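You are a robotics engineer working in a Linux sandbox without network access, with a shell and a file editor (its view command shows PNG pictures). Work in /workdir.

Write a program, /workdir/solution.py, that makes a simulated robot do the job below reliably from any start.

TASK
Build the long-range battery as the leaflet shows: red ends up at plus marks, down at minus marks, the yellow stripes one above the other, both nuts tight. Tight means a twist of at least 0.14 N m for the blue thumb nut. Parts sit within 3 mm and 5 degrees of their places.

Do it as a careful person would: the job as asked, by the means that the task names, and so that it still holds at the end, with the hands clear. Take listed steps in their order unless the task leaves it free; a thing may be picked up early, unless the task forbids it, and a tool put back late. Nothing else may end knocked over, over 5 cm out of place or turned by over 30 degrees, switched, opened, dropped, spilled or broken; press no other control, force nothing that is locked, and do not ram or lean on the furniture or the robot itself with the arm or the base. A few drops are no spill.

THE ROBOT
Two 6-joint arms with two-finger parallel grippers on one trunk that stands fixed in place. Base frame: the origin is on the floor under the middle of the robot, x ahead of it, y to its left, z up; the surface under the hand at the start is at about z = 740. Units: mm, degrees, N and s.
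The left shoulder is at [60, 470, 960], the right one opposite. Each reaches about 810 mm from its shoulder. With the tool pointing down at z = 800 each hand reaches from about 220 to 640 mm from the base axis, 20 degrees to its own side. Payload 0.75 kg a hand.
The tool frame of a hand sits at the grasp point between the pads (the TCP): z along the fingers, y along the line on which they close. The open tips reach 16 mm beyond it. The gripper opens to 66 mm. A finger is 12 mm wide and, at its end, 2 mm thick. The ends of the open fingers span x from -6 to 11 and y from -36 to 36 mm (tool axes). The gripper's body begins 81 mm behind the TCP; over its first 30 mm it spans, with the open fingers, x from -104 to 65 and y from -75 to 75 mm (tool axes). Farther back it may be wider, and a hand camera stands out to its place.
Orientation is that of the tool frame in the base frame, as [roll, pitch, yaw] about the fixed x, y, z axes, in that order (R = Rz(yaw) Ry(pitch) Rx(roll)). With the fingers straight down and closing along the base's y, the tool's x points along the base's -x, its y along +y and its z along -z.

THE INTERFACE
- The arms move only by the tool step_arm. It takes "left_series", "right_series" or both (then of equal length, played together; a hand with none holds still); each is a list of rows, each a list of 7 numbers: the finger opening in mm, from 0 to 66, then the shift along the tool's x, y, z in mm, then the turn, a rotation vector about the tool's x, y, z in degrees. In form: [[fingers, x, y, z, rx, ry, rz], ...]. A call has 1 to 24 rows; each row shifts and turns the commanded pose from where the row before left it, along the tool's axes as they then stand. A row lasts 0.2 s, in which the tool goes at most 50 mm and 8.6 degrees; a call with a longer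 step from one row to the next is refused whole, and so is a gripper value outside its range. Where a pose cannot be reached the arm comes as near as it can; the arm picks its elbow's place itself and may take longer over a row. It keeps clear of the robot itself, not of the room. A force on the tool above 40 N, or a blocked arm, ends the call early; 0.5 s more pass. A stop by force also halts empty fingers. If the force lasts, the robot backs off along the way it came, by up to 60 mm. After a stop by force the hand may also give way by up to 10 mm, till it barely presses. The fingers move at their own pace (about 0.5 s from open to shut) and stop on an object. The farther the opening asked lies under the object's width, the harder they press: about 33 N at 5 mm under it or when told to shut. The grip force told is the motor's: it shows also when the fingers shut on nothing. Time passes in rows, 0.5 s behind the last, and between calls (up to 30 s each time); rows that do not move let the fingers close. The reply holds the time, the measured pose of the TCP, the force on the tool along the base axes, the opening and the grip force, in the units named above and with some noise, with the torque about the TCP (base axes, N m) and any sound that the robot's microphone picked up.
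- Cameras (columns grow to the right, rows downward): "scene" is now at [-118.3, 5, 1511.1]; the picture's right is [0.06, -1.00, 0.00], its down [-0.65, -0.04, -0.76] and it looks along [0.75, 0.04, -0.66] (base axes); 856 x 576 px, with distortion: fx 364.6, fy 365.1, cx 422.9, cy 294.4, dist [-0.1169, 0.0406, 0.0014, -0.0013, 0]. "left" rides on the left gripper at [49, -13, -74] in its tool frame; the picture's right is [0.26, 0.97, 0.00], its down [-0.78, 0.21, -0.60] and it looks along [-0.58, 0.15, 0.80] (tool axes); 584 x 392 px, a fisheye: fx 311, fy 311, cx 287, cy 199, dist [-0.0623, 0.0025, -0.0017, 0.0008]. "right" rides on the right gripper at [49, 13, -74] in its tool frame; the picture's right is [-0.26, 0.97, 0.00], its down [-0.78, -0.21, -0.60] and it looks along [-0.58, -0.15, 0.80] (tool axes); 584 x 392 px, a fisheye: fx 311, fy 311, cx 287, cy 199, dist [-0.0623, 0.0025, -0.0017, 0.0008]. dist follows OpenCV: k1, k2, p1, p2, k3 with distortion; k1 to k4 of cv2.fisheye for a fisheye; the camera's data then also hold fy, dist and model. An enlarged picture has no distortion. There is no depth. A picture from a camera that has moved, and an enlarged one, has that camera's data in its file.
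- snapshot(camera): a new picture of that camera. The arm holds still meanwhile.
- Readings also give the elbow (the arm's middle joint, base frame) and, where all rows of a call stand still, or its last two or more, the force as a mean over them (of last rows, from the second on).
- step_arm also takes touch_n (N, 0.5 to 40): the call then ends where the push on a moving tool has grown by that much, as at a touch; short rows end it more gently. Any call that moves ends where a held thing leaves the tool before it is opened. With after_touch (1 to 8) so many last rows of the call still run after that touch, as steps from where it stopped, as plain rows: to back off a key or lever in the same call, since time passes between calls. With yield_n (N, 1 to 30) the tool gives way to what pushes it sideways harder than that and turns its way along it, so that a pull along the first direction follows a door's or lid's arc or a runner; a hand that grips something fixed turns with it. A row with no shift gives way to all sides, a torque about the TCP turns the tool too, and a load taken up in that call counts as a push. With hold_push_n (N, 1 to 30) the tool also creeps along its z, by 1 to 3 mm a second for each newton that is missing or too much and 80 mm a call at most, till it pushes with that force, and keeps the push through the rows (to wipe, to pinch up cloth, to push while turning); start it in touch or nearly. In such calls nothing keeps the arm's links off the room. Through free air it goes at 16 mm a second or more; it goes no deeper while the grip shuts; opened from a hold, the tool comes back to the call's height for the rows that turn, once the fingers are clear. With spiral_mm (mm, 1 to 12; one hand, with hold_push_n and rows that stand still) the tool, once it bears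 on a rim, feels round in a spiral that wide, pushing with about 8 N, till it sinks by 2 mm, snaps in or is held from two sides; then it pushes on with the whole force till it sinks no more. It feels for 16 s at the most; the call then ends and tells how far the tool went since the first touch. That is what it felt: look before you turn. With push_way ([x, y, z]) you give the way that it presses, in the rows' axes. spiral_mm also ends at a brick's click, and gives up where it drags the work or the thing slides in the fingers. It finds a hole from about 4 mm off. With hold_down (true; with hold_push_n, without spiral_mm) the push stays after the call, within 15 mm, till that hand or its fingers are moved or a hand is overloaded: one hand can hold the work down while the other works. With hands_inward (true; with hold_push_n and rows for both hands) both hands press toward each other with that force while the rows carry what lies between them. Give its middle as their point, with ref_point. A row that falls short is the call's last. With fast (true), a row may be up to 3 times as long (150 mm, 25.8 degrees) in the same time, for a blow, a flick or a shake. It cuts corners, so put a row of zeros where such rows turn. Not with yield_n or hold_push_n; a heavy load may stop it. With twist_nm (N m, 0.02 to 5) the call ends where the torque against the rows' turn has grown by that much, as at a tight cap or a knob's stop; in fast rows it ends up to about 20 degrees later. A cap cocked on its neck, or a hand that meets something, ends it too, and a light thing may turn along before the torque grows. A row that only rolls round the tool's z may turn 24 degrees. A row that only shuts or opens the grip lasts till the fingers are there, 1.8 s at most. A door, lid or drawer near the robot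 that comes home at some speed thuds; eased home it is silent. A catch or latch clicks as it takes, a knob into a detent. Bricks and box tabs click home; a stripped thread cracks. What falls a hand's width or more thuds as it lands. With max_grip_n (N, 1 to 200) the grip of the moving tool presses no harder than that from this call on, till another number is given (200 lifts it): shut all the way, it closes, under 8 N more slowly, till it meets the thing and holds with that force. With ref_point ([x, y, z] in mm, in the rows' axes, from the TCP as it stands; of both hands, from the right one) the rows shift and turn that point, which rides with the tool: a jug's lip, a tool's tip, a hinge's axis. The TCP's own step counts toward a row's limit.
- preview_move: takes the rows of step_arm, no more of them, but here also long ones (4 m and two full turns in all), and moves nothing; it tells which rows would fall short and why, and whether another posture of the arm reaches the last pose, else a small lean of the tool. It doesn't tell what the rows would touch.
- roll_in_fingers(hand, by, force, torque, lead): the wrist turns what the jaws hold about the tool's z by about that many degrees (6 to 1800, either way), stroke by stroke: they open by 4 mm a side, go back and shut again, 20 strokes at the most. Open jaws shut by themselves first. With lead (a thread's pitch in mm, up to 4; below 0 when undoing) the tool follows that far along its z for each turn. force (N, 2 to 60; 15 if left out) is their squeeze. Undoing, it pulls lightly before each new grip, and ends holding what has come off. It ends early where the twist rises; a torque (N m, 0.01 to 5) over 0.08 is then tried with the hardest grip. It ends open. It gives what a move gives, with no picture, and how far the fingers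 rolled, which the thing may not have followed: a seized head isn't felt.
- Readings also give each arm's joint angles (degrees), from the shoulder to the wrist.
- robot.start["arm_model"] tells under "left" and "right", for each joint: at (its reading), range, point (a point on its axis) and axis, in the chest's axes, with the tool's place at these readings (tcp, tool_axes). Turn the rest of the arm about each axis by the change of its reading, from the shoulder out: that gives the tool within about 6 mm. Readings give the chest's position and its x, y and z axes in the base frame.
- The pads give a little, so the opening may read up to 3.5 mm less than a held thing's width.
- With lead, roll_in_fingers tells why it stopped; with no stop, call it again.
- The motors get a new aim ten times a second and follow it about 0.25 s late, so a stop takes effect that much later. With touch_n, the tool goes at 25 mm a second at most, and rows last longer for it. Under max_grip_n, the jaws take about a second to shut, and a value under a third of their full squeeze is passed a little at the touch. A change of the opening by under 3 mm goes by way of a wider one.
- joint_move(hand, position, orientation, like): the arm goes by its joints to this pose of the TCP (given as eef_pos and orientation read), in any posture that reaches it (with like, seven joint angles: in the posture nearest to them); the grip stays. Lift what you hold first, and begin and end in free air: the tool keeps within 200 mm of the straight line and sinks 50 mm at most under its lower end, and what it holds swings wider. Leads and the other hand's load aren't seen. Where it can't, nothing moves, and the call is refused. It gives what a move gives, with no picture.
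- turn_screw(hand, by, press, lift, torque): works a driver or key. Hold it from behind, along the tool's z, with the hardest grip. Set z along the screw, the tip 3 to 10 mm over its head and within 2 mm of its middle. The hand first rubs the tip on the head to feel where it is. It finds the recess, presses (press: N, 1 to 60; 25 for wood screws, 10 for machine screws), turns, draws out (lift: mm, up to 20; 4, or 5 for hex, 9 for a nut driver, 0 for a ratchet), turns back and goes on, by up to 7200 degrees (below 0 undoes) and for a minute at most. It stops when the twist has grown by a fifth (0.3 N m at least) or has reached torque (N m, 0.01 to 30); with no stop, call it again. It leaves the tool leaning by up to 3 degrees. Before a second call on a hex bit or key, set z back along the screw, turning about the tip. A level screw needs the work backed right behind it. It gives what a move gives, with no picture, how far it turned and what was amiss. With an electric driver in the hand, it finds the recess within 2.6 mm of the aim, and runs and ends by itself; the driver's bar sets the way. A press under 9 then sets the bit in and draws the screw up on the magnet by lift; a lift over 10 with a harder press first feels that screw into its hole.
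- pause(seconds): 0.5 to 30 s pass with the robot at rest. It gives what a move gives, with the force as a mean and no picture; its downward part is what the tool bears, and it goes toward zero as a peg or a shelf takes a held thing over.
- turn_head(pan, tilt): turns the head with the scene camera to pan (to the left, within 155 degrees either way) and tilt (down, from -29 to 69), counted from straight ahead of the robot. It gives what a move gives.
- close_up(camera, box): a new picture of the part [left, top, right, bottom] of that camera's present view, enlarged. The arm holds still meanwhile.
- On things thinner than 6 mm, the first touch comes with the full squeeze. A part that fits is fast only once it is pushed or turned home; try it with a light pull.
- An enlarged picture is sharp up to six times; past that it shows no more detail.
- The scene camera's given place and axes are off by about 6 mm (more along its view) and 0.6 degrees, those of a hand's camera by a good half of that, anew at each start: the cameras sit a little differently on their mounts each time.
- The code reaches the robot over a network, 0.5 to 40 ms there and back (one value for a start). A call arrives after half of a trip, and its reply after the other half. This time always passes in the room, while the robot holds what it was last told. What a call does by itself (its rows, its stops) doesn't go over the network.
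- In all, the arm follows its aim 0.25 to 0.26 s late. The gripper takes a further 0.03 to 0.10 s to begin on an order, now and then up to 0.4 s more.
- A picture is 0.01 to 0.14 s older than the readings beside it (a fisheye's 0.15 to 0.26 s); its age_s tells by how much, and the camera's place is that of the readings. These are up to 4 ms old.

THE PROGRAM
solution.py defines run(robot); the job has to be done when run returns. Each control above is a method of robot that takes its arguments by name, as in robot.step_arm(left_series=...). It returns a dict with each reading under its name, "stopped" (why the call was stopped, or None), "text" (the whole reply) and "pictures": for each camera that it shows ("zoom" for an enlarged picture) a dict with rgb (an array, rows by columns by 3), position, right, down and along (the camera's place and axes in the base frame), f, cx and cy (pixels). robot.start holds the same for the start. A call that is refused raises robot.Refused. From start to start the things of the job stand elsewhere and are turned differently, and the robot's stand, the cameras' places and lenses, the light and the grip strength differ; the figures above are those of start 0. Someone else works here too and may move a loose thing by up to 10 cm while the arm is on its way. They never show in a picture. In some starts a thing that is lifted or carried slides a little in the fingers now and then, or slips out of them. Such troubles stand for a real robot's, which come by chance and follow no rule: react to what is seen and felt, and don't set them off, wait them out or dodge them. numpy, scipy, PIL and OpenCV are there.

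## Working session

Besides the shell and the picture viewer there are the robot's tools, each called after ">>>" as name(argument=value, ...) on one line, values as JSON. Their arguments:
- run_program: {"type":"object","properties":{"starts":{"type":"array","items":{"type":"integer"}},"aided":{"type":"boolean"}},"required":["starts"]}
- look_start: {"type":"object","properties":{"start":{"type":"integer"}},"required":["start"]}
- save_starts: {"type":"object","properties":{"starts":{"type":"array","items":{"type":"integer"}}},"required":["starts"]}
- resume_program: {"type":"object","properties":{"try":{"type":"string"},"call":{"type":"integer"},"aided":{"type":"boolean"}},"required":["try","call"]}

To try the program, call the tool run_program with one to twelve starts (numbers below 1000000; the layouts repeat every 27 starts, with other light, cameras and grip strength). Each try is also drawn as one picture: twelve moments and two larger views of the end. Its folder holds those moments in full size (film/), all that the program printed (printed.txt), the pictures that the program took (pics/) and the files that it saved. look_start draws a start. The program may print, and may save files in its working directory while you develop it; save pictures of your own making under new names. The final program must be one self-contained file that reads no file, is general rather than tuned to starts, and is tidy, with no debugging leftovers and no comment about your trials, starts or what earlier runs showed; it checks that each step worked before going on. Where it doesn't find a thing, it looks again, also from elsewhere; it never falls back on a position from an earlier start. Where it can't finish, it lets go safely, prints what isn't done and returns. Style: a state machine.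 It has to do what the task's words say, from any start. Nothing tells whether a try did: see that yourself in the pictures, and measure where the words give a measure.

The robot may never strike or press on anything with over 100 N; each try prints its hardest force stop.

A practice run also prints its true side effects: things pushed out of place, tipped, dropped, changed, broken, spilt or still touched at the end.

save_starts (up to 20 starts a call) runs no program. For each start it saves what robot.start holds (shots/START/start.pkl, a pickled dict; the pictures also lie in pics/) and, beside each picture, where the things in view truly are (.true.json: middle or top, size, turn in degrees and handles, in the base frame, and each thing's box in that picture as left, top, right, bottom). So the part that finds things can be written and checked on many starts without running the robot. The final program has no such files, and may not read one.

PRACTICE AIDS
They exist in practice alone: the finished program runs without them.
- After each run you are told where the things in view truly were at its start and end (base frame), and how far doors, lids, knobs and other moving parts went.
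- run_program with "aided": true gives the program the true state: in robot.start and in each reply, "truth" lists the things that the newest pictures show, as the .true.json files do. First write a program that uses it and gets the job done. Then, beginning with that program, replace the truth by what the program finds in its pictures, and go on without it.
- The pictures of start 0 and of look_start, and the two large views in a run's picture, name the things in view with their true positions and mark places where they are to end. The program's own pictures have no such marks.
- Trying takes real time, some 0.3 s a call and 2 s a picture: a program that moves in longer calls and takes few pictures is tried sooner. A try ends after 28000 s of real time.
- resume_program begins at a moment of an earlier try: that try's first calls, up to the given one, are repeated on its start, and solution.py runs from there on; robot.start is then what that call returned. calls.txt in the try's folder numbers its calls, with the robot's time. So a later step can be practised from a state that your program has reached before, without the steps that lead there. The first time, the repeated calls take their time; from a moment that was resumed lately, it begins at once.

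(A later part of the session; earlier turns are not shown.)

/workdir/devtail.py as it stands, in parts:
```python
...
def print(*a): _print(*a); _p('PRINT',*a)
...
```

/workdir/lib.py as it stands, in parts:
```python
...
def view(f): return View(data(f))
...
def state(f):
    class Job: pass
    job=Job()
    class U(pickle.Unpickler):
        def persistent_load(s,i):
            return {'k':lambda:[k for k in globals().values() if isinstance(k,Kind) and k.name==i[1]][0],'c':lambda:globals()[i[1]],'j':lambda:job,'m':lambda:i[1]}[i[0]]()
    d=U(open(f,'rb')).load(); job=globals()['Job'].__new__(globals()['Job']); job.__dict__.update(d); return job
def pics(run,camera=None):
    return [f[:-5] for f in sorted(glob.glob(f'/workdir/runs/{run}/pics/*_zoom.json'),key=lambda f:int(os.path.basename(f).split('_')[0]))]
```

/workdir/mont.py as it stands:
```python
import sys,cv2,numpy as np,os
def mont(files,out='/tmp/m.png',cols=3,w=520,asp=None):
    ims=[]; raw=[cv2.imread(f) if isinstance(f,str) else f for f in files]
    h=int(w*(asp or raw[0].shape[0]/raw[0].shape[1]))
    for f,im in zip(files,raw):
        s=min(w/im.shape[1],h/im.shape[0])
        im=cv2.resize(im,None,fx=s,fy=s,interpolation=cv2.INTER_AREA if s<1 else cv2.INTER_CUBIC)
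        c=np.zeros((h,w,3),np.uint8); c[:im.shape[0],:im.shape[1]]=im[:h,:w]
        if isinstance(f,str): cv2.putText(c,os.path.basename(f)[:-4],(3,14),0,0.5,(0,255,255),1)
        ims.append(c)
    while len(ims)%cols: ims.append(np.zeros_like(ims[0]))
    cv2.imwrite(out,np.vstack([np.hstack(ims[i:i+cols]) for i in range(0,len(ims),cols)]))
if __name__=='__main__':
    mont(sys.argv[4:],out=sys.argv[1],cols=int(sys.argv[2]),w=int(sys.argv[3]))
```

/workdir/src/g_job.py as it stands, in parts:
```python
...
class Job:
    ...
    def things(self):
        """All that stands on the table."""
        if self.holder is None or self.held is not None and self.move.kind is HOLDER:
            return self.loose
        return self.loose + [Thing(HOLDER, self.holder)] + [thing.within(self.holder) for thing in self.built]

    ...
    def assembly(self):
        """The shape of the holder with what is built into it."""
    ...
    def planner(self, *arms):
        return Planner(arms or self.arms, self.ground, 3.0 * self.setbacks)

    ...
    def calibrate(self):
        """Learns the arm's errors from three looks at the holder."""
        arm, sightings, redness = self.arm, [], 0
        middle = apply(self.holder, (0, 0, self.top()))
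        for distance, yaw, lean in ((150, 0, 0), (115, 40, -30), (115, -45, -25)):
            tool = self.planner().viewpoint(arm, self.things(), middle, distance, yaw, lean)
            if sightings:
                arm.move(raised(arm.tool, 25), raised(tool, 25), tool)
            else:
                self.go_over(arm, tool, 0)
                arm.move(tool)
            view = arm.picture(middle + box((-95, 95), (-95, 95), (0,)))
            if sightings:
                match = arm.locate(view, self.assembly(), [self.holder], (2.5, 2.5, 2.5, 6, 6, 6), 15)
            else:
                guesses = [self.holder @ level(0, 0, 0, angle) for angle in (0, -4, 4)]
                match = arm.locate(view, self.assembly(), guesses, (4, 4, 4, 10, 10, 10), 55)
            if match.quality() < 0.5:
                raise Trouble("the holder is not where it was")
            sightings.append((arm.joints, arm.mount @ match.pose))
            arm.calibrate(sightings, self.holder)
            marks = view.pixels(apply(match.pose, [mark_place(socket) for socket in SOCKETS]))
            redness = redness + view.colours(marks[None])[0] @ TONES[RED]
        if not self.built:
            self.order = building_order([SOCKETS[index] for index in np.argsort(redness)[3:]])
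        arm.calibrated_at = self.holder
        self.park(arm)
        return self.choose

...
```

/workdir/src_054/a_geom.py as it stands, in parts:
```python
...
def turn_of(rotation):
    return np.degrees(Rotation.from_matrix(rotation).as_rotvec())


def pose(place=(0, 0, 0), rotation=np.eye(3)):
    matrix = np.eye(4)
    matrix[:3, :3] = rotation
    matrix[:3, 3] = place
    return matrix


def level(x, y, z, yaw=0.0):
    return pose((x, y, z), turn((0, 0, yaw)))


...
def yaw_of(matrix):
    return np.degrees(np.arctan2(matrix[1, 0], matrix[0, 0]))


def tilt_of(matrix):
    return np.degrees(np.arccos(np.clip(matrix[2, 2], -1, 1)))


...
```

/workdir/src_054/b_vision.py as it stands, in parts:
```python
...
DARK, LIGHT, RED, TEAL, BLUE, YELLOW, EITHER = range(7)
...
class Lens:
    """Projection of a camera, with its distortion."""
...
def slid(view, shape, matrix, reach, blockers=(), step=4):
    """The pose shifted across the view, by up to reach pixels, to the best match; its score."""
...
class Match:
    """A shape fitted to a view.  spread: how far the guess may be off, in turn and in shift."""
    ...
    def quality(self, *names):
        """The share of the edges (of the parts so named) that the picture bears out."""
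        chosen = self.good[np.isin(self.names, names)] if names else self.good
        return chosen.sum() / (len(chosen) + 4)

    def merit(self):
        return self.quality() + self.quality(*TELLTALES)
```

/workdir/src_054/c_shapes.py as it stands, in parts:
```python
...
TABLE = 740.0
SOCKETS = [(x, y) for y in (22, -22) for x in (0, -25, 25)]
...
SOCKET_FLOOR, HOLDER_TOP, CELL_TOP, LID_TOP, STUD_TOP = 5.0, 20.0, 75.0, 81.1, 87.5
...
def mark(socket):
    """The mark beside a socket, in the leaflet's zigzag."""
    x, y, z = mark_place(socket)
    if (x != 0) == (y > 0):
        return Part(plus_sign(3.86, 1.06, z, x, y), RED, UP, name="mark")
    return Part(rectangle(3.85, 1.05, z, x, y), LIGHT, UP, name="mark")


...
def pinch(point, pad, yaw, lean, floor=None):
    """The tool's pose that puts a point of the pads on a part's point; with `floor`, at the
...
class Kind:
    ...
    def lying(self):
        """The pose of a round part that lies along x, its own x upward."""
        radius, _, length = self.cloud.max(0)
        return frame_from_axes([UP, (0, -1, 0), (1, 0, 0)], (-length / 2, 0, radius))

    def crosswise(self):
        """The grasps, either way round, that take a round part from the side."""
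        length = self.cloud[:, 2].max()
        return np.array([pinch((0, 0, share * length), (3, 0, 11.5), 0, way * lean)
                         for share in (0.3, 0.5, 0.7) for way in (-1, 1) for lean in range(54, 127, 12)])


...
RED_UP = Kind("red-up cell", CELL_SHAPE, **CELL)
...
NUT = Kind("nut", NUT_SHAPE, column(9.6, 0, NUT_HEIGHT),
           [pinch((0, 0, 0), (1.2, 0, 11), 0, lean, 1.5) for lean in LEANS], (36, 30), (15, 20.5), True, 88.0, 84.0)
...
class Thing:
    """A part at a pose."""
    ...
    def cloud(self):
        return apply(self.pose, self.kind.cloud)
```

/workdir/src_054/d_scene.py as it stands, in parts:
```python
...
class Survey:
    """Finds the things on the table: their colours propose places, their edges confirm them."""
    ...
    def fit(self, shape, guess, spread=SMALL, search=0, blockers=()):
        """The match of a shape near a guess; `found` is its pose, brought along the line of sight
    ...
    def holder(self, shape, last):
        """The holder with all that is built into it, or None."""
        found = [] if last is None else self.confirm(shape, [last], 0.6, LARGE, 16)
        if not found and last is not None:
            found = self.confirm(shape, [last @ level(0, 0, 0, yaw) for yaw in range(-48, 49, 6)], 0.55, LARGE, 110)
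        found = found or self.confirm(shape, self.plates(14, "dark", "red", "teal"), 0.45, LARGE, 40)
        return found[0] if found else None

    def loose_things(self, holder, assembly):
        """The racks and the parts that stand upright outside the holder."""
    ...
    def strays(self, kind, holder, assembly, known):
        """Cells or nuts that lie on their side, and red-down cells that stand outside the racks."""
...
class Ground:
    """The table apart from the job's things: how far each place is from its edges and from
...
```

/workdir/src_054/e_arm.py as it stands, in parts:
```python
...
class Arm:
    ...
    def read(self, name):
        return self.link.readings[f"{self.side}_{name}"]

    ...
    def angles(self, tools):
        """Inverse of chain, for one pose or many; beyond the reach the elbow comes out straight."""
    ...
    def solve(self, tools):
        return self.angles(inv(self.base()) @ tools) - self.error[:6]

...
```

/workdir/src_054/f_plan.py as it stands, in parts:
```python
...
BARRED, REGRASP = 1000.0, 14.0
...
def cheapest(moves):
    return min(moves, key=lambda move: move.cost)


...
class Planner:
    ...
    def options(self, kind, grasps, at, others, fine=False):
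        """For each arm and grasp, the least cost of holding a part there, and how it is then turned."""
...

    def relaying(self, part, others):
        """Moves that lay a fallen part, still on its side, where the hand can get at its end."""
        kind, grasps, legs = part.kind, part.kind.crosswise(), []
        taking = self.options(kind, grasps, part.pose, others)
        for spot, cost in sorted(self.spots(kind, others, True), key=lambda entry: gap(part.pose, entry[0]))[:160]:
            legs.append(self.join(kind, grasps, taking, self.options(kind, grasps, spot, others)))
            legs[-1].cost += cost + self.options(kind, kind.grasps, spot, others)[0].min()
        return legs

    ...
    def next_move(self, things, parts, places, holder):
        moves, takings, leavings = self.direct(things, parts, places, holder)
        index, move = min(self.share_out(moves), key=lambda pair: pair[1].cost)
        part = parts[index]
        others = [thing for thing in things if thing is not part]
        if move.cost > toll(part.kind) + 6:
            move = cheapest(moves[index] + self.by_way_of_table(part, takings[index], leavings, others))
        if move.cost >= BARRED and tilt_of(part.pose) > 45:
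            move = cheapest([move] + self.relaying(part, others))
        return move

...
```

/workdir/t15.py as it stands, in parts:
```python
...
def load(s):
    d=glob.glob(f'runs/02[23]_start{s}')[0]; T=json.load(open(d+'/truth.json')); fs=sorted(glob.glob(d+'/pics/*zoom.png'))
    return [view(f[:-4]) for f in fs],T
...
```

View /tmp/m.png

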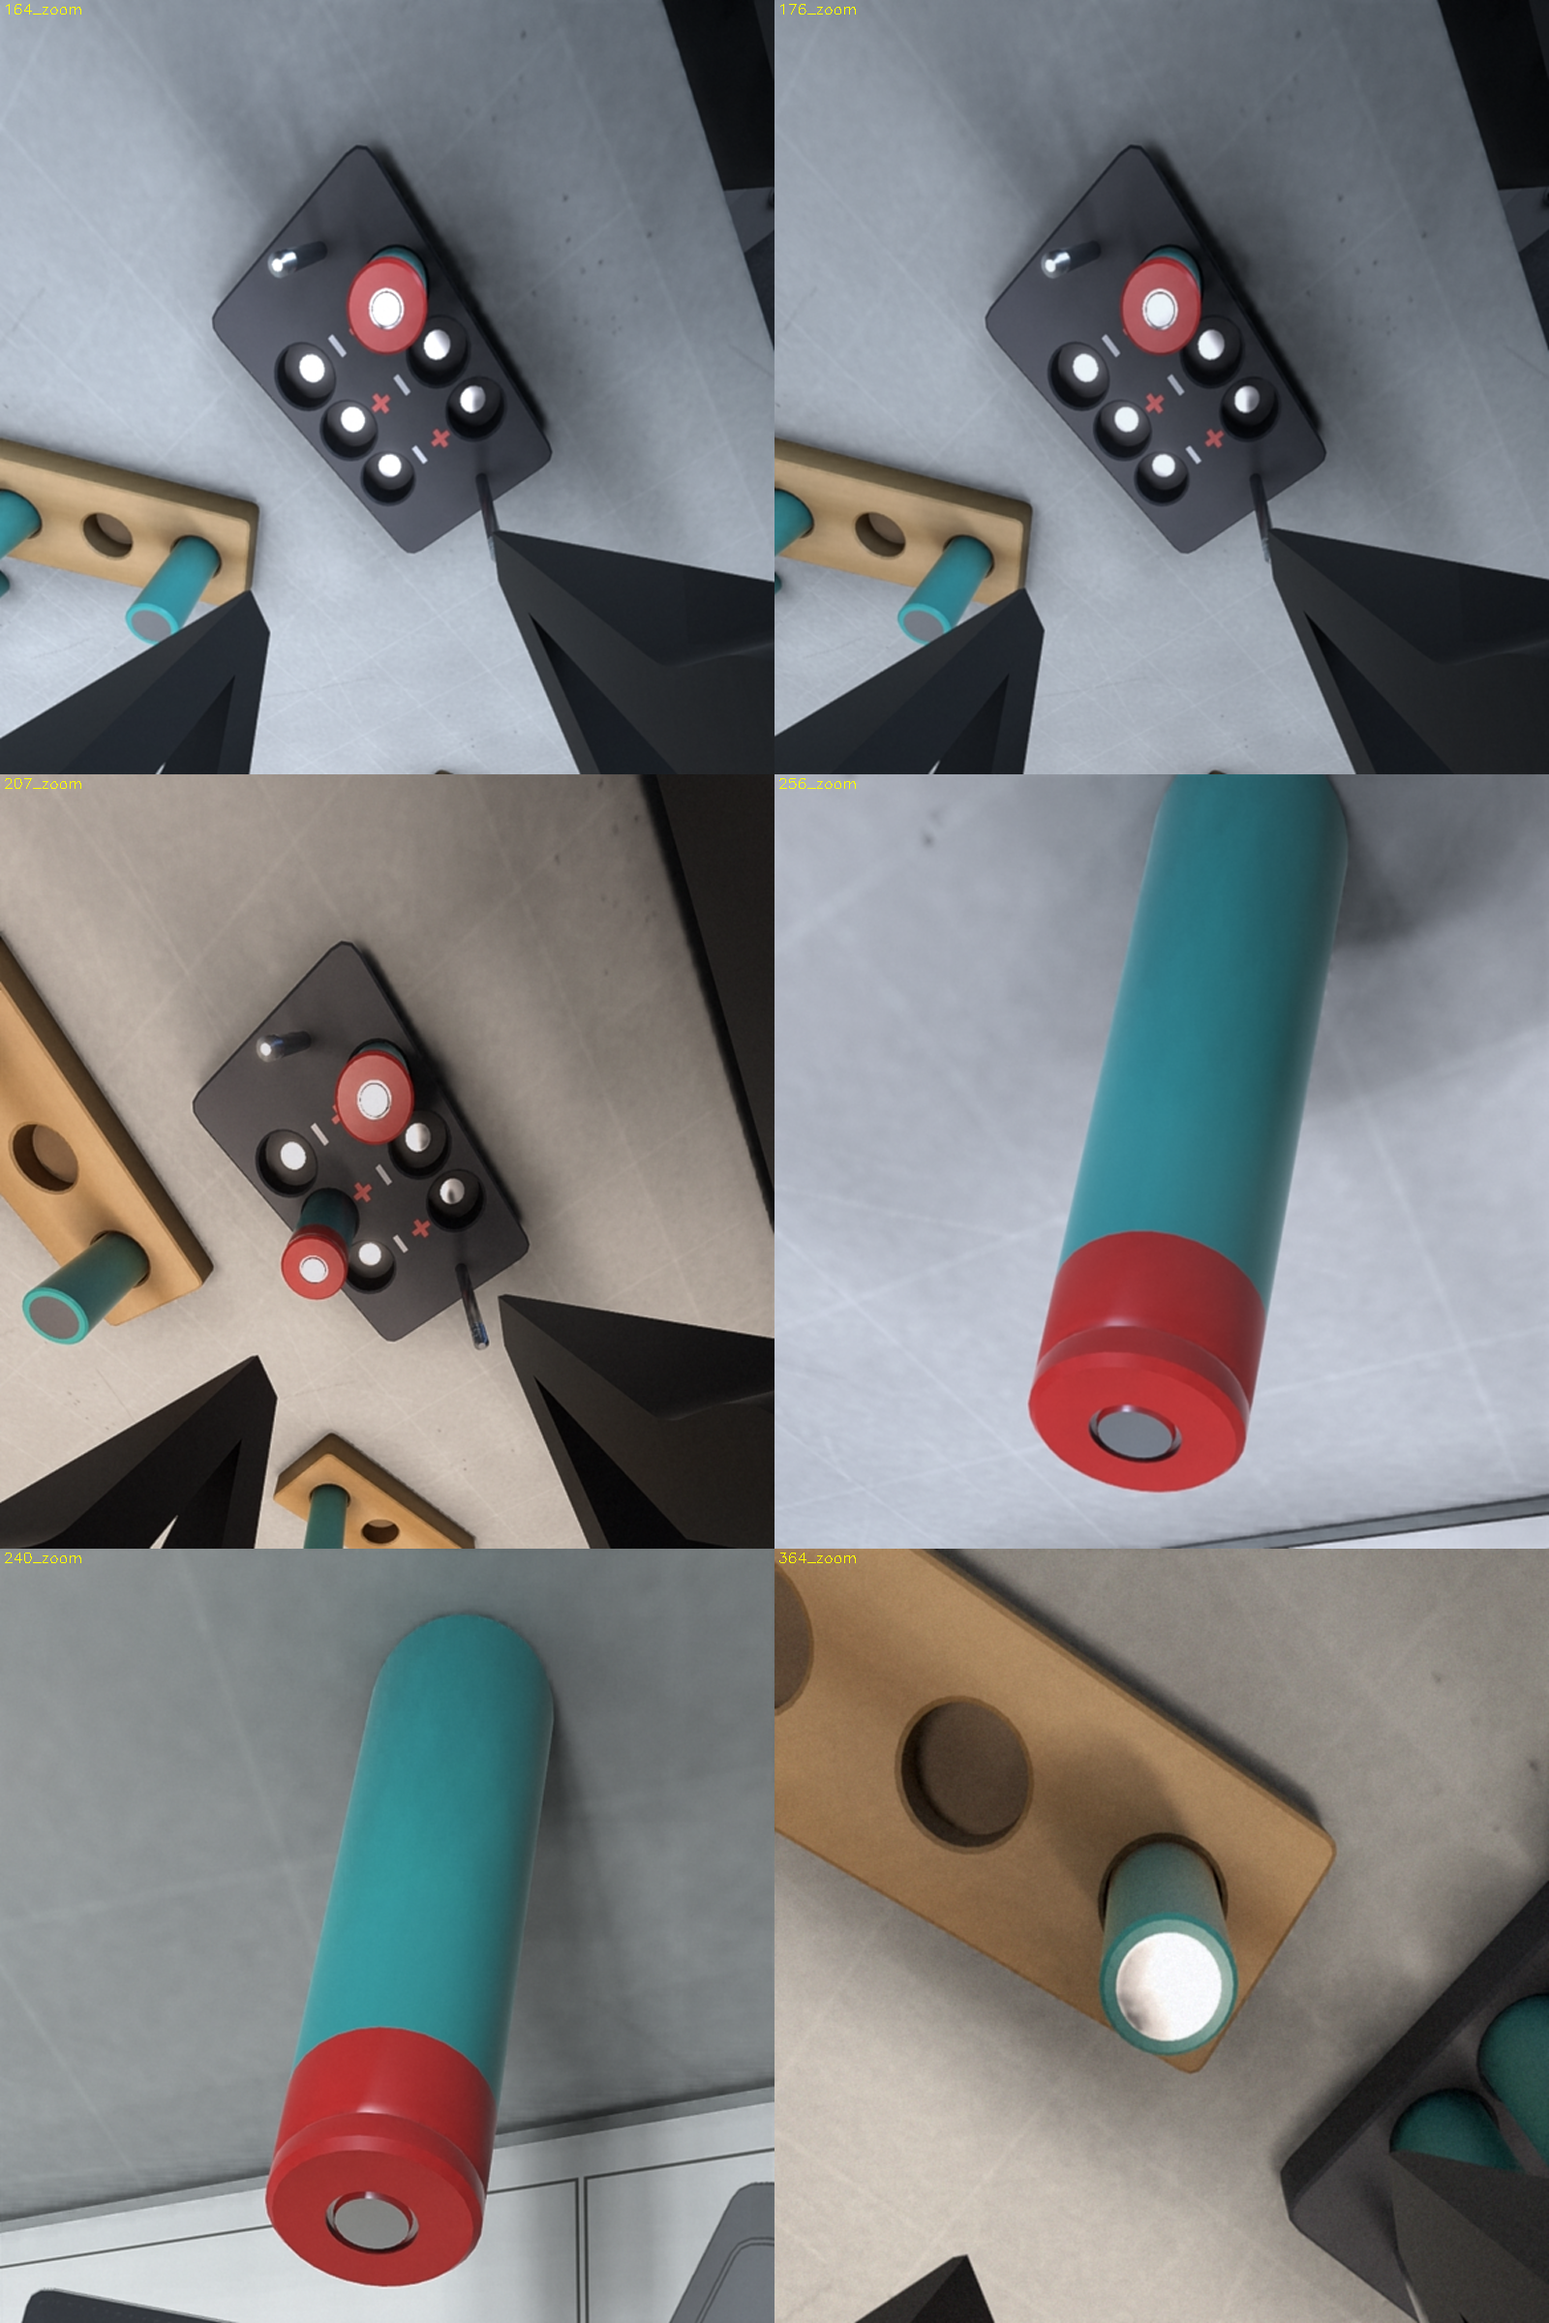

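```bash
cd /workdir && sed -n '154,166p;252,260p' runs/054_start44/calls.txt | cut -c1-260; echo; sed -n '236,244p' runs/054_start40/calls.txt | cut -c1-260; cat src/b_vision.py | sed -n 95,250p
```

```text
154 230.8 s step_arm
155 231.5 s joint_move
156 231.6 s close_up
157 231.6 s close_up
158 236.9 s step_arm
159 237.7 s joint_move
160 238.6 s step_arm
161 239.6 s pause
162 239.7 s close_up
163 244.3 s step_arm
164 245.3 s pause
165 245.4 s close_up
166 250.8 s step_arm
252 373.9 s close_up
253 375.2 s pause
254 375.3 s close_up
255 376.9 s step_arm
256 377.9 s pause
257 377.9 s close_up
258 379.9 s step_arm
259 381.1 s step_arm
260 382.1 s pause

236 331.0 s step_arm
237 331.7 s joint_move
238 332.7 s pause
239 332.8 s close_up
240 334.1 s pause
241 334.1 s close_up
242 335.8 s step_arm
243 336.8 s pause
244 336.8 s close_up

class Edges:
    """Points along the visible edges of a shape that stands at a pose in a camera's frame."""

    def __init__(self, view, shape, matrix, blockers=(), spacing=5.0):
        back = inv(matrix)
        eye, found = back[:3, 3], []
        for index, part in enumerate(shape):
            if part.tone is None:
                continue
            if part.planes is None and (eye - part.points[0]) @ part.normal <= 0:
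                continue
            seen = apply(matrix, part.points)
            pixels = view.pixels(seen)
            order = np.arange(len(pixels))
            if part.planes is not None:
                order = cv2.convexHull(pixels.astype(np.float32), returnPoints=False).ravel()
            if cv2.contourArea(pixels[order].astype(np.float32), oriented=True) < 0:
                order = order[::-1]
            after = np.roll(order, -1)
            way = np.r_[0, np.cumsum(norm(pixels[after] - pixels[order], axis=1))]
            stops = np.arange(spacing / 2, min(way[-1], 8000), spacing)
            side = np.searchsorted(way, stops) - 1
            share = (stops - way[side]) / (way[side + 1] - way[side])
            a, b = order[side], after[side]
            share = share * seen[a, 2] / (share * seen[a, 2] + (1 - share) * seen[b, 2])
            along = part.points[b] - part.points[a]
            points = part.points[a] + along * share[:, None]
            probes = points if part.normal is None else points + 1.2 * part.normal
            found.append(np.c_[points, along / norm(along, axis=1)[:, None], probes, np.full(len(a), index)])
        table = np.vstack(found)
        table = table[view.inside(view.pixels(apply(matrix, table[:, :3])))]
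        for index, part in enumerate(shape):
            if part.planes is not None:
                table = table[~hidden(table[:, 6:9], eye, part.planes) | (table[:, 9] == index)]
        for part in blockers:
            if part.planes is not None:
                table = table[~hidden(table[:, 6:9], eye, part.planes @ matrix)]
        self.points, self.part = table[:, :3], table[:, 9].astype(int)
        self.tone = np.array([part.tone or 0 for part in shape])[self.part]
        seen = apply(matrix, self.points)
        self.pixels = view.pixels(seen)
        ahead = view.pixels(apply(matrix, self.points + 0.01 * table[:, 3:6])) - self.pixels
        self.normals = np.c_[-ahead[:, 1], ahead[:, 0]] / (norm(ahead, axis=1)[:, None] + 1e-12)
        slack = np.array([part.slack for part in shape])[self.part]
        self.slack = np.maximum(0.6, slack * view.focal[0] / seen[:, 2])
        # How each edge shifts along its normal for a turn and a shift of the shape.
        pull = np.c_[self.normals, -(self.normals * seen[:, :2]).sum(1) / seen[:, 2]]
        pull = (pull * view.focal[0] / seen[:, 2:]) @ matrix[:3, :3]
        self.jacobian = np.c_[np.radians(np.cross(self.points, pull)), pull]

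    def __len__(self):
        return len(self.points)

    def profiles(self, view, reach):
        """Offsets along the normals, the step in tone there and its strength from 0 to 1."""
        offsets = np.arange(-reach - 1.5, reach + 1.6, 0.5)
        colours = view.colours(self.pixels[:, None] + self.normals[:, None] * offsets[None, :, None])
        value, light = np.einsum("nsk,nk->ns", colours, TONES[self.tone]), colours.mean(2)
        step = value[:, 4:] - value[:, :-4]
        step = np.where(self.tone[:, None] == EITHER, np.abs(step), step)
        strength = np.tanh(np.maximum(step / (light[:, 4:] + light[:, :-4] + 50) - 0.012, 0) * 9)
        a, b, c = step[:, :-2], step[:, 1:-1], step[:, 2:]
        exact = offsets[3:-3] + 0.25 * (a - c) / np.minimum(a - 2 * b + c, -1e-6)
        return offsets[3:-3], exact, np.where((b >= c) & (b > a), strength[:, 1:-1], 0)


def slide(view, edges, reach, step=4):
    """The shift of the picture that suits the edges best, and its score."""
    slope = view.slope(0.7 * step)
    grid = np.arange(-(reach // step), reach // step + 1) * step
    shifts = np.stack(np.meshgrid(grid, grid), -1).reshape(-1, 2)
    where = np.rint(edges.pixels[None] + shifts[:, None]).astype(int)
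    weights = np.c_[TONES[edges.tone] * edges.normals[:, :1], TONES[edges.tone] * edges.normals[:, 1:]]
    held = np.clip(where, 0, view.size - 1)
    answer = np.einsum("snk,nk->sn", slope[held[..., 1], held[..., 0]], weights.astype(np.float32))
    score = (np.tanh(1.5 * answer) * view.inside(where, 0) * (edges.tone != EITHER)).mean(1)
    return shifts[score.argmax()], score.max()


def slid(view, shape, matrix, reach, blockers=(), step=4):
    """The pose shifted across the view, by up to reach pixels, to the best match; its score."""
    edges = Edges(view, shape, matrix, blockers, 2.5 * step)
    if len(edges) < 8:
        return matrix, 0.0
    shift, score = slide(view, edges, int(reach), step)
    depth = apply(matrix, edges.points)[:, 2].mean()
    return pose(np.r_[shift / view.focal * depth, 0]) @ matrix, score


class Match:
    """A shape fitted to a view.  spread: how far the guess may be off, in turn and in shift."""

    def __init__(self, view, shape, guess, spread, reach=12, blockers=()):
        self.view, self.shape, self.guess, self.pose = view, shape, guess, guess
        self.prior = np.diag(1 / np.array(spread, float) ** 2)
        self.good, self.names = np.zeros(0, bool), np.zeros(0, str)
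        self.covariance = inv(self.prior)
        for span in [r for r in (reach, reach / 2.5) if r > 4] + [4, 3, 3]:
            self.edges = Edges(view, shape, self.pose, blockers)
            if len(self.edges) < 12:
                self.good, self.names = np.zeros(0, bool), np.zeros(0, str)
                return
            change = self.vote(int(span)) if span > 4 else self.polish(span)
            self.pose = self.pose @ pose(change[3:], turn(change[:3]))

    def departure(self):
        off = inv(self.guess) @ self.pose
        return np.r_[turn_of(off[:3, :3]), off[:3, 3]]

    def vote(self, reach):
        """Tries the poses that random sets of edges suggest and keeps the best supported."""
        edges, random, off = self.edges, np.random.default_rng(0), self.departure()
        offsets, _, strength = edges.profiles(self.view, reach)
        chance = strength.max(1) + 1e-6
        sets = random.choice(len(edges), (500, 8), p=chance / chance.sum())
        picks = (strength[sets] * random.uniform(0.5, 1, (500, 8, len(offsets)))).argmax(2)
        rows = edges.jacobian[sets]
        normal = np.einsum("hni,hnj->hij", rows, rows) + self.prior
        right = np.einsum("hni,hn->hi", rows, offsets[picks]) - self.prior @ off
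        changes = np.vstack([np.linalg.solve(normal, right[..., None])[..., 0], np.zeros(6)])
        support = sum(maximum_filter1d(strength, width, axis=1) for width in (5, 11)) / 2
        column = np.rint((changes @ edges.jacobian.T - offsets[0]) * 2).astype(int)
        within = (column >= 0) & (column < len(offsets))
        score = (support[np.arange(len(edges)), column.clip(0, len(offsets) - 1)] * within).mean(1)
        penalty = np.einsum("hi,ij,hj->h", changes + off, self.prior, changes + off)
        return changes[(score - 0.004 * penalty).argmax()]

    def polish(self, reach):
        edges, off, change = self.edges, self.departure(), np.zeros(6)
        offsets, exact, strength = edges.profiles(self.view, reach)
        each = np.arange(len(edges))
        for widen in (2.0, 1.5, 1.0, 1.0):
            expected, scale = edges.jacobian @ change, edges.slack * widen
            pick = (strength / (1 + ((offsets - expected[:, None]) / (2 * scale[:, None])) ** 2)).argmax(1)
            sure = strength[each, pick]
            target = np.where(sure > 0, exact[each, pick], expected)
            weight = sure / (1 + ((target - expected) / scale) ** 2) ** 2 / (2 * scale) ** 2
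            normal = edges.jacobian.T @ (edges.jacobian * weight[:, None]) + self.prior
            change = np.linalg.solve(normal, edges.jacobian.T @ (weight * target) - self.prior @ off)
        self.good = (sure > 0.15) & (np.abs(target - edges.jacobian @ change) < 1.7 * edges.slack)
        self.names = np.array([part.name for part in self.shape])[edges.part]
        self.covariance = inv(normal)
        return change

    def quality(self, *names):
        """The share of the edges (of the parts so named) that the picture bears out."""
        chosen = self.good[np.isin(self.names, names)] if names else self.good
        return chosen.sum() / (len(chosen) + 4)

    def merit(self):
        return self.quality() + self.quality(*TELLTALES)
```

```bash
cd /workdir && cat > t44.py <<'EOF'
from lib import *
import time
j=state(sorted(glob.glob('runs/051_start0/s*_choose.pkl'))[3])
def case(run,scene,looks,ncell):
    sv=Survey([view(f'runs/{run}/pics/{n:03d}_zoom') for n in scene])
    best=None
    import itertools
    plus=[s for s in SOCKETS if mark(s).tone==RED]
    for combo in itertools.combinations(plus,ncell):
        j.built=[Thing(RED_UP,level(*s,SOCKET_FLOOR)) for s in combo]
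        h=sv.holder(j.assembly(),None)
        if h is None: continue
        q=sv.fit(j.assembly(),h).merit()
        if best is None or q>best[0]: best=(q,h,j.built)
    q,h,j.built=best; print(run,'holder',h[:3,3],yaw_of(h),q)
    shape=j.assembly(); prev=None
    for n in looks:
        v=view(f'runs/{run}/pics/{n:03d}_zoom'); cam=v.frame
        ms=[]
        for ang in (0,-4,4):
            g=inv(cam)@h@level(0,0,0,ang)
            g=slid(v,shape,g,min(170,55*v.focal[0]/g[2,3]))[0]
            ms.append(Match(v,shape,g,(4,4,4,10,10,10),24))
        m=max(ms,key=Match.merit); f=cam@m.pose
        print(n,[round(x.quality(),2) for x in ms],'off',(f[:3,3]-h[:3,3]),turn_of((inv(h)@f)[:3,:3]))
        if prev is not None:
            for search,spread in ((15,(2.5,2.5,2.5,6,6,6)),(30,(2.5,2.5,2.5,6,6,6)),(30,(4,4,4,10,10,10))):
                g=inv(cam)@prev
                g=slid(v,shape,g,min(170,search*v.focal[0]/g[2,3]))[0]
                print('   from prev',search,spread,round(Match(v,shape,g,spread,24).quality(),2))
        prev=f
print(pics('054_start44')[28:50])
case('054_start44',(155,156),(161,164),1)
EOF
python3 t44.py; ls runs/052_start36/pics | grep png | sed -n '40,60p' | tr '\n' ' '
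```

```text
['/workdir/runs/054_start44/pics/157_zoom', '/workdir/runs/054_start44/pics/158_zoom', '/workdir/runs/054_start44/pics/164_zoom', '/workdir/runs/054_start44/pics/169_zoom', '/workdir/runs/054_start44/pics/170_zoom', '/workdir/runs/054_start44/pics/176_zoom', '/workdir/runs/054_start44/pics/181_zoom', '/workdir/runs/054_start44/pics/182_zoom', '/workdir/runs/054_start44/pics/188_zoom', '/workdir/runs/054_start44/pics/191_zoom', '/workdir/runs/054_start44/pics/196_zoom', '/workdir/runs/054_start44/pics/204_zoom', '/workdir/runs/054_start44/pics/207_zoom', '/workdir/runs/054_start44/pics/216_zoom', '/workdir/runs/054_start44/pics/218_zoom', '/workdir/runs/054_start44/pics/221_zoom', '/workdir/runs/054_start44/pics/225_zoom', '/workdir/runs/054_start44/pics/236_zoom', '/workdir/runs/054_start44/pics/243_zoom', '/workdir/runs/054_start44/pics/248_zoom', '/workdir/runs/054_start44/pics/249_zoom', '/workdir/runs/054_start44/pics/253_zoom']
201_zoom.png 207_zoom.png 212_zoom.png 213_zoom.png 219_zoom.png 222_zoom.png 227_zoom.png 234_zoom.png 238_zoom.png 246_zoom.png 248_zoom.png 252_zoom.png 256_zoom.png 271_zoom.png 278_zoom.png 282_zoom.png 283_zoom.png 288_zoom.png 291_zoom.png 299_zoom.png 301_zoom.png Traceback (most recent call last):
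  File "/workdir/t44.py", line 33, in <module>
    case('054_start44',(155,156),(161,164),1)
    ~~~~^^^^^^^^^^^^^^^^^^^^^^^^^^^^^^^^^^^^^
  File "/workdir/t44.py", line 5, in case
    sv=Survey([view(f'runs/{run}/pics/{n:03d}_zoom') for n in scene])
               ~~~~^^^^^^^^^^^^^^^^^^^^^^^^^^^^^^^^^
  File "/workdir/lib.py", line 7, in view
    def view(f): return View(data(f))
                             ~~~~^^^
  File "/workdir/lib.py", line 6, in data
    d=json.load(open(f+'.json')); d['rgb']=cv2.imread(f+'.png')[...,::-1].copy(); return d
                ~~~~^^^^^^^^^^^
FileNotFoundError: [Errno 2] No such file or directory: 'runs/054_start44/pics/155_zoom.json'
```

```bash
cd /workdir && sed -i '/^print(pics/d; /^case(/d' t44.py && cat >> t44.py <<'EOF'
case('054_start44',(157,158),(164,176,188,191,196),1)
case('052_start36',(200,201),(207,219,222,227),2)
v=view('runs/054_start44/pics/164_zoom'); print(v.size,v.focal)
EOF
python3 t44.py; grep -n "def slid\|def slide" -A0 src/b_vision.py
```

```text
054_start44 holder [308.94 -49.64 740.  ] 90.05323073172069 1.6373239436619718
164 [np.float64(0.11), np.float64(0.22), np.float64(0.09)] off [-24.32 -20.13 -40.1 ] [ 0.57  0.09 -6.11]
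176 [np.float64(0.18), np.float64(0.2), np.float64(0.22)] off [-24.52 -20.06 -42.53] [ 0.39 -0.84 -6.16]
   from prev 15 (2.5, 2.5, 2.5, 6, 6, 6) 0.22
   from prev 30 (2.5, 2.5, 2.5, 6, 6, 6) 0.6
   from prev 30 (4, 4, 4, 10, 10, 10) 0.61
188 [np.float64(0.2), np.float64(0.26), np.float64(0.08)] off [-20.37 -14.95   0.92] [ 1.52 -0.62 -6.12]
   from prev 15 (2.5, 2.5, 2.5, 6, 6, 6) 0.21
   from prev 30 (2.5, 2.5, 2.5, 6, 6, 6) 0.61
   from prev 30 (4, 4, 4, 10, 10, 10) 0.61
191 [np.float64(0.91), np.float64(0.91), np.float64(0.91)] off [ 2.99  0.04 16.05] [ 5.89 -2.09 -5.95]
   from prev 15 (2.5, 2.5, 2.5, 6, 6, 6) 0.28
   from prev 30 (2.5, 2.5, 2.5, 6, 6, 6) 0.9
   from prev 30 (4, 4, 4, 10, 10, 10) 0.91
196 [np.float64(0.85), np.float64(0.85), np.float64(0.84)] off [  1.79 -34.78  -5.97] [ 3.25  0.18 -8.45]
   from prev 15 (2.5, 2.5, 2.5, 6, 6, 6) 0.19
   from prev 30 (2.5, 2.5, 2.5, 6, 6, 6) 0.19
   from prev 30 (4, 4, 4, 10, 10, 10) 0.19
052_start36 holder [299.94   0.76 740.  ] 89.79226969422686 1.5928802588996764
207 [np.float64(0.64), np.float64(0.2), np.float64(0.2)] off [ -6.21 -18.35   4.12] [ 1.41  1.22 -4.2 ]
219 [np.float64(0.19), np.float64(0.2), np.float64(0.64)] off [ -6.15 -18.12   3.79] [ 1.44  1.19 -4.2 ]
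   from prev 15 (2.5, 2.5, 2.5, 6, 6, 6) 0.63
   from prev 30 (2.5, 2.5, 2.5, 6, 6, 6) 0.63
   from prev 30 (4, 4, 4, 10, 10, 10) 0.64
222 [np.float64(0.86), np.float64(0.86), np.float64(0.86)] off [-10.16 -10.55   4.68] [ 4.37  0.89 -2.2 ]
   from prev 15 (2.5, 2.5, 2.5, 6, 6, 6) 0.87
   from prev 30 (2.5, 2.5, 2.5, 6, 6, 6) 0.87
   from prev 30 (4, 4, 4, 10, 10, 10) 0.86
227 [np.float64(0.72), np.float64(0.73), np.float64(0.72)] off [ -0.86 -18.84   2.42] [ 1.05 -0.51 -4.48]
   from prev 15 (2.5, 2.5, 2.5, 6, 6, 6) 0.72
   from prev 30 (2.5, 2.5, 2.5, 6, 6, 6) 0.72
   from prev 30 (4, 4, 4, 10, 10, 10) 0.72
[584 584] [395.4 395.4]
162:def slide(view, edges, reach, step=4):
--
175:def slid(view, shape, matrix, reach, blockers=(), step=4):
```

```bash
cd /workdir && cat > t45.py <<'EOF'
from lib import *
import time,itertools
j=state(sorted(glob.glob('runs/051_start0/s*_choose.pkl'))[3])
def case(run,scene,looks,ncell):
    sv=Survey([view(f'runs/{run}/pics/{n:03d}_zoom') for n in scene])
    best=None
    plus=[s for s in SOCKETS if mark(s).tone==RED]
    for combo in itertools.combinations(plus,ncell):
        j.built=[Thing(RED_UP,level(*s,SOCKET_FLOOR)) for s in combo]
        h=sv.holder(j.assembly(),None)
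        if h is None: continue
        q=sv.fit(j.assembly(),h).merit()
        if best is None or q>best[0]: best=(q,h,j.built)
    q,h,j.built=best
    shape=j.assembly()
    for n in looks:
        v=view(f'runs/{run}/pics/{n:03d}_zoom'); cam=v.frame; t=time.time()
        print(n)
        for dz in (-16,0,16):
          row=[]
          for ang in (-8,-4,0,4,8):
            g=inv(cam)@h@level(0,0,dz,ang)
            g=slid(v,shape,g,min(170,55*v.focal[0]/g[2,3]))[0]
            m=Match(v,shape,g,(4,4,4,10,10,10),24)
            g=slid(v,shape,m.pose,min(170,55*v.focal[0]/g[2,3]))[0]
            m2=Match(v,shape,g,(4,4,4,10,10,10),24)
            row.append('%.2f/%.2f'%(m.quality(),m2.quality()))
          print('  ',dz,row)
        print(time.time()-t)
case('054_start44',(157,158),(164,176,188),1)
case('052_start36',(200,201),(207,219),2)
EOF
python3 t45.py
```

```text
164
   -16 ['0.21/0.61', '0.21/0.61', '0.21/0.61', '0.07/0.21', '0.10/0.07']
   0 ['0.22/0.61', '0.22/0.61', '0.11/0.13', '0.09/0.21', '0.07/0.61']
   16 ['0.27/0.28', '0.61/0.61', '0.61/0.61', '0.08/0.61', '0.07/0.61']
2.3692264556884766
176
   -16 ['0.22/0.61', '0.22/0.60', '0.22/0.60', '0.07/0.13', '0.11/0.61']
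   0 ['0.42/0.61', '0.20/0.61', '0.18/0.61', '0.22/0.61', '0.06/0.07']
   16 ['0.21/0.61', '0.61/0.61', '0.61/0.61', '0.11/0.61', '0.07/0.35']
2.2934210300445557
188
   -16 ['0.22/0.61', '0.21/0.22', '0.21/0.61', '0.23/0.22', '0.10/0.12']
   0 ['0.61/0.61', '0.26/0.61', '0.20/0.21', '0.08/0.08', '0.07/0.61']
   16 ['0.21/0.61', '0.61/0.61', '0.61/0.61', '0.10/0.38', '0.07/0.61']
2.4364302158355713
207
   -16 ['0.64/0.64', '0.21/0.22', '0.23/0.22', '0.22/0.23', '0.19/0.64']
   0 ['0.20/0.22', '0.20/0.20', '0.64/0.64', '0.20/0.64', '0.64/0.64']
   16 ['0.64/0.64', '0.64/0.64', '0.65/0.65', '0.64/0.64', '0.64/0.64']
2.503779888153076
219
   -16 ['0.64/0.64', '0.24/0.65', '0.22/0.64', '0.21/0.64', '0.64/0.64']
   0 ['0.20/0.18', '0.20/0.20', '0.19/0.20', '0.64/0.64', '0.64/0.64']
   16 ['0.64/0.64', '0.64/0.64', '0.64/0.64', '0.64/0.64', '0.64/0.64']
2.384850025177002
```

```bash
cd /workdir && cat > t46.py <<'EOF'
from lib import *
j=state(sorted(glob.glob('runs/051_start0/s*_choose.pkl'))[3])
st=pickle.load(open(glob.glob('shots/*/start.pkl')[0],'rb'))
def rd(side): return pose(st[side+'_eef_pos'],Rotation.from_euler('xyz',st[side+'_orientation'],degrees=True).as_matrix())
mounts={a.side:inv(rd(a.side))@Lens(st['pictures'][a.side]).frame for a in j.arms}
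for run,lo,hi in (('054_start44',245,300),('054_start40',228,310)):
    for f in pics(run):
        n=int(os.path.basename(f).split('_')[0])
        if lo<=n<=hi:
            v=view(f); c=v.frame
            if c[2,3]>1400: print(n,'scene'); continue
            out=[]
            for a in j.arms:
                t=c@inv(mounts[a.side]); out.append((a.side,t[:3,3],a.angles(t)))
            s,p,q=max(out,key=lambda o:o[2][2]); print(run,n,s,p,q)
EOF
python3 t46.py
```

```text
248 scene
249 scene
054_start44 253 left [623.8   51.79 915.52] [-35.09  60.92  38.81  -8.74  36.4   13.97]
054_start44 256 left [620.31  49.66 851.33] [-35.25  64.61  44.8  -13.07  26.07  18.69]
263 scene
264 scene
054_start44 267 right [ 454.13 -101.15  986.53] [ 41.47  55.49  24.53   4.57 102.24   1.94]
054_start44 274 left [622.52  50.11 915.26] [-38.65  60.83  39.24  11.54  35.99 -15.69]
054_start44 277 left [617.48  46.08 851.7 ] [-39.08  64.5   45.13  14.96  25.76 -19.63]
054_start44 286 left [320.35 -56.01 931.21] [-51.67  49.26  56.12 -43.25  63.02  82.89]
054_start44 288 left [320.47 -56.12 931.43] [-51.67  49.26  56.07 -43.24  63.02  82.88]
054_start44 291 left [324.79 -55.83 890.82] [-51.09  53.14  57.23 -45.55  60.62  87.03]
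054_start44 295 left [323.78 -55.26 830.71] [-51.11  58.24  60.16 -49.57  54.98  94.8 ]
054_start44 300 left [323.89 -56.26 832.76] [-51.13  58.23  59.78 -49.49  55.28  94.51]
231 scene
232 scene
054_start40 237 left [646.68  88.87 912.17] [-33.04  67.03  24.14   0.13  52.62  -4.33]
054_start40 240 left [647.16  89.17 848.18] [-33.04  69.64  31.44   0.39  42.49  -4.89]
247 scene
248 scene
054_start40 251 right [466.08 -92.68 985.05] [44.27 55.7  24.38 -3.81 98.2   1.12]
054_start40 259 left [650.88  89.77 906.85] [-33.02  62.37  36.94   1.49  37.98  -5.92]
054_start40 262 left [648.71  92.07 847.19] [-33.15  65.37  43.12   3.4   28.25  -7.59]
054_start40 271 left [320.59 -55.33 929.81] [-72.49  41.88  69.1   40.28  44.42 -67.72]
054_start40 273 left [320.7  -55.21 929.92] [-72.48  41.86  69.11  40.28  44.43 -67.72]
054_start40 276 left [321.19 -53.67 890.42] [-72.47  44.99  71.83  44.73  40.51 -73.72]
054_start40 280 left [324.02 -53.01 832.85] [-72.44  50.8   74.33  54.91  35.04 -86.07]
054_start40 286 left [322.65 -52.7  831.63] [-72.49  50.82  74.38  54.35  35.01 -86.05]
054_start40 299 left [321.09 -51.81 832.48] [-72.65  50.76  73.96  52.81  36.02 -83.95]
054_start40 302 left [320.39 -51.05 832.71] [-71.94  50.68  72.47  45.87  36.84 -77.97]
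054_start40 308 left [318.04 -52.69 832.67] [-72.21  50.69  72.55  46.17  36.62 -78.06]
```

```bash
cd /workdir && python3 - <<'EOF'
import re
p='src/c_shapes.py'; s=open(p).read()
s=s.replace('''    def crosswise(self):
        """The grasps, either way round, that take a round part from the side."""
        length = self.cloud[:, 2].max()
        return np.array([pinch((0, 0, share * length), (3, 0, 11.5), 0, way * lean)
''','''    def crosswise(self, depth):
        """The grasps, either way round, that take a round part from the side, so far down the pads."""
        length = self.cloud[:, 2].max()
        return np.array([pinch((0, 0, share * length), (3, 0, depth), 0, way * lean)
''')
open(p,'w').write(s)
p='src/f_plan.py'; s=open(p).read()
s=s.replace('''    def relaying(self, part, others):''','''    def relaying(self, part, others, depth):''').replace("part.kind.crosswise(), []","part.kind.crosswise(depth), []")
s=s.replace('''        if move.cost >= BARRED and tilt_of(part.pose) > 45:
            move = cheapest([move] + self.relaying(part, others))
''','''        for depth in (11.5, 13.5):      # with its very tips the hand can lean across the part and reach farther
            if move.cost >= BARRED and tilt_of(part.pose) > 45:
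                move = cheapest([move] + self.relaying(part, others, depth))
''')
open(p,'w').write(s)
p='src/g_job.py'; s=open(p).read()
s=s.replace('''guesses = [self.holder @ level(0, 0, 0, angle) for angle in (0, -4, 4)]''','''guesses = [self.holder @ level(0, 0, z, angle) for z in (0, -16, 16) for angle in (0, -4, 4)]''')
open(p,'w').write(s)
EOF
diff -r src src_054; cat > t47.py <<'EOF'
from lib import *
import time
j=state(sorted(glob.glob('runs/051_start0/s*_choose.pkl'))[3])
sv=Survey([view('runs/054_start43/pics/222_zoom'),view('runs/054_start43/pics/223_zoom')])
j.built=[]
h=sv.holder(j.assembly(),None)
loose=sv.loose_things(h,j.assembly()); loose+=sv.strays(RED_UP,h,j.assembly(),loose)
j.holder=h; j.loose=loose
j.ground=Ground(sv,[t for t in j.things() if t.kind is not NUT],None)
part=[t for t in loose if t.kind is RED_UP and tilt_of(t.pose)>45][0]
P=j.planner(); t=time.time()
m=P.next_move(j.things(),[part],j.order[0][1][:1],h)
print(time.time()-t,m.cost,m.arm.side,m.arm.solve(m.source@m.grasp),m.arm.solve(m.target@m.grasp),'\n',m.source@m.grasp,'\n',m.target)
# share of yaws at which a lying part can be taken, over the table
for kind in (RED_UP,NUT):
  for depths in ((11.5,),(11.5,13.5)):
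    print(kind.name,depths)
    for x in range(680,199,-40):
        row=''
        for y in range(600,-481,-60):
            ok=0
            for yaw in range(0,360,40):
                at=level(x,y,TABLE,yaw)@kind.lying()
                c=min([P.options(kind,kind.grasps,at,[])[0].min()]+[P.options(kind,kind.crosswise(d)[14:28],at,[])[0].min() for d in depths])
                ok+=c<BARRED
            row+=' %d'%ok
        print(x,row)
EOF
timeout 500 python3 t47.py
```

```text
diff -r src/c_shapes.py src_054/c_shapes.py
112,113c112,113
<     def crosswise(self, depth):
<         """The grasps, either way round, that take a round part from the side, so far down the pads."""
---
>     def crosswise(self):
>         """The grasps, either way round, that take a round part from the side."""
115c115
<         return np.array([pinch((0, 0, share * length), (3, 0, depth), 0, way * lean)
---
>         return np.array([pinch((0, 0, share * length), (3, 0, 11.5), 0, way * lean)
diff -r src/f_plan.py src_054/f_plan.py
120c120
<     def relaying(self, part, others, depth):
---
>     def relaying(self, part, others):
122c122
<         kind, grasps, legs = part.kind, part.kind.crosswise(depth), []
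---
>         kind, grasps, legs = part.kind, part.kind.crosswise(), []
166,168c166,167
<         for depth in (11.5, 13.5):      # with its very tips the hand can lean across the part and reach farther
<             if move.cost >= BARRED and tilt_of(part.pose) > 45:
<                 move = cheapest([move] + self.relaying(part, others, depth))
---
>         if move.cost >= BARRED and tilt_of(part.pose) > 45:
>             move = cheapest([move] + self.relaying(part, others))
diff -r src/g_job.py src_054/g_job.py
324c324
<                 guesses = [self.holder @ level(0, 0, z, angle) for z in (0, -16, 16) for angle in (0, -4, 4)]
---
>                 guesses = [self.holder @ level(0, 0, 0, angle) for angle in (0, -4, 4)]
1.997065782546997 44.09686561767048 left [ -8.13  64.41  52.51   0.17  48.08 -90.6 ] [-16.42  44.53  91.11  -0.    44.36 -16.42] 
 [[ -0.13  -0.96   0.26 649.19]
 [ -0.99   0.13  -0.03 386.16]
 [  0.    -0.26  -0.97 763.54]
 [  0.     0.     0.     1.  ]] 
 [[  0.    0.    1.  415. ]
 [ -0.    1.    0.  350. ]
 [ -1.   -0.    0.  750.5]
 [  0.    0.    0.    1. ]]
red-up cell (11.5,)
680  6 7 7 7 6 6 5 4 1 0 0 0 2 4 5 6 6 7 7
640  8 9 9 9 9 8 7 5 4 2 0 2 4 6 7 8 9 9 9
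600  9 9 9 9 9 9 9 8 6 3 4 4 6 8 9 9 9 9 9
560  9 9 9 9 9 9 9 9 7 6 6 6 7 9 9 9 9 9 9
520  9 9 9 9 9 9 9 9 9 9 9 9 9 9 9 9 9 9 9
480  9 9 9 9 9 9 9 9 9 9 9 9 9 9 9 9 9 9 9
440  9 9 9 9 9 9 9 9 9 9 9 9 9 9 9 9 9 9 9
400  9 9 9 9 9 9 9 9 9 9 9 9 9 9 9 9 9 9 9
360  9 9 9 9 9 9 9 9 9 9 9 9 9 9 9 9 9 9 9
320  9 9 9 9 9 9 9 9 9 9 9 9 9 9 9 9 9 9 9
280  9 9 9 9 9 9 9 9 9 9 9 9 9 9 9 9 9 9 9
240  9 9 9 9 9 9 9 9 9 9 9 9 9 9 9 9 9 9 9
200  9 9 9 9 9 9 9 9 9 9 9 9 9 9 9 9 9 9 9
red-up cell (11.5, 13.5)
680  9 9 9 9 9 9 7 5 1 0 0 0 2 5 7 9 9 9 9
640  9 9 9 9 9 9 9 8 6 2 0 2 6 9 9 9 9 9 9
600  9 9 9 9 9 9 9 9 9 5 4 6 9 9 9 9 9 9 9
560  9 9 9 9 9 9 9 9 9 9 9 9 9 9 9 9 9 9 9
520  9 9 9 9 9 9 9 9 9 9 9 9 9 9 9 9 9 9 9
480  9 9 9 9 9 9 9 9 9 9 9 9 9 9 9 9 9 9 9
440  9 9 9 9 9 9 9 9 9 9 9 9 9 9 9 9 9 9 9
400  9 9 9 9 9 9 9 9 9 9 9 9 9 9 9 9 9 9 9
360  9 9 9 9 9 9 9 9 9 9 9 9 9 9 9 9 9 9 9
320  9 9 9 9 9 9 9 9 9 9 9 9 9 9 9 9 9 9 9
280  9 9 9 9 9 9 9 9 9 9 9 9 9 9 9 9 9 9 9
240  9 9 9 9 9 9 9 9 9 9 9 9 9 9 9 9 9 9 9
200  9 9 9 9 9 9 9 9 9 9 9 9 9 9 9 9 9 9 9
nut (11.5,)
680  6 6 7 7 6 6 5 4 2 0 0 0 2 4 5 6 6 7 7
640  8 9 9 9 9 7 7 6 4 2 0 1 4 6 7 8 9 9 9
600  9 9 9 9 9 9 9 7 6 4 0 4 6 8 9 9 9 9 9
560  9 9 9 9 9 9 9 9 7 5 7 5 7 9 9 9 9 9 9
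520  9 9 9 9 9 9 9 9 9 9 9 9 9 9 9 9 9 9 9
480  9 9 9 9 9 9 9 9 9 9 9 9 9 9 9 9 9 9 9
440  9 9 9 9 9 9 9 9 9 9 9 9 9 9 9 9 9 9 9
400  9 9 9 9 9 9 9 9 9 9 9 9 9 9 9 9 9 9 9
360  9 9 9 9 9 9 9 9 9 9 9 9 9 9 9 9 9 9 9
320  9 9 9 9 9 9 9 9 9 9 9 9 9 9 9 9 9 9 9
280  9 9 9 9 9 9 9 9 9 9 9 9 9 9 9 9 9 9 9
240  9 9 9 9 9 9 9 9 9 9 9 9 9 9 9 9 9 9 9
200  9 9 9 9 9 9 9 9 9 9 9 9 9 9 9 9 9 9 9
nut (11.5, 13.5)
680  9 9 9 9 9 9 5 4 2 0 0 0 2 4 7 9 9 9 9
640  9 9 9 9 9 9 9 8 4 2 0 1 4 9 9 9 9 9 9
600  9 9 9 9 9 9 9 9 9 4 0 4 9 9 9 9 9 9 9
560  9 9 9 9 9 9 9 9 9 9 7 9 9 9 9 9 9 9 9
520  9 9 9 9 9 9 9 9 9 9 9 9 9 9 9 9 9 9 9
480  9 9 9 9 9 9 9 9 9 9 9 9 9 9 9 9 9 9 9
440  9 9 9 9 9 9 9 9 9 9 9 9 9 9 9 9 9 9 9
400  9 9 9 9 9 9 9 9 9 9 9 9 9 9 9 9 9 9 9
360  9 9 9 9 9 9 9 9 9 9 9 9 9 9 9 9 9 9 9
320  9 9 9 9 9 9 9 9 9 9 9 9 9 9 9 9 9 9 9
280  9 9 9 9 9 9 9 9 9 9 9 9 9 9 9 9 9 9 9
240  9 9 9 9 9 9 9 9 9 9 9 9 9 9 9 9 9 9 9
200  9 9 9 9 9 9 9 9 9 9 9 9 9 9 9 9 9 9 9
```

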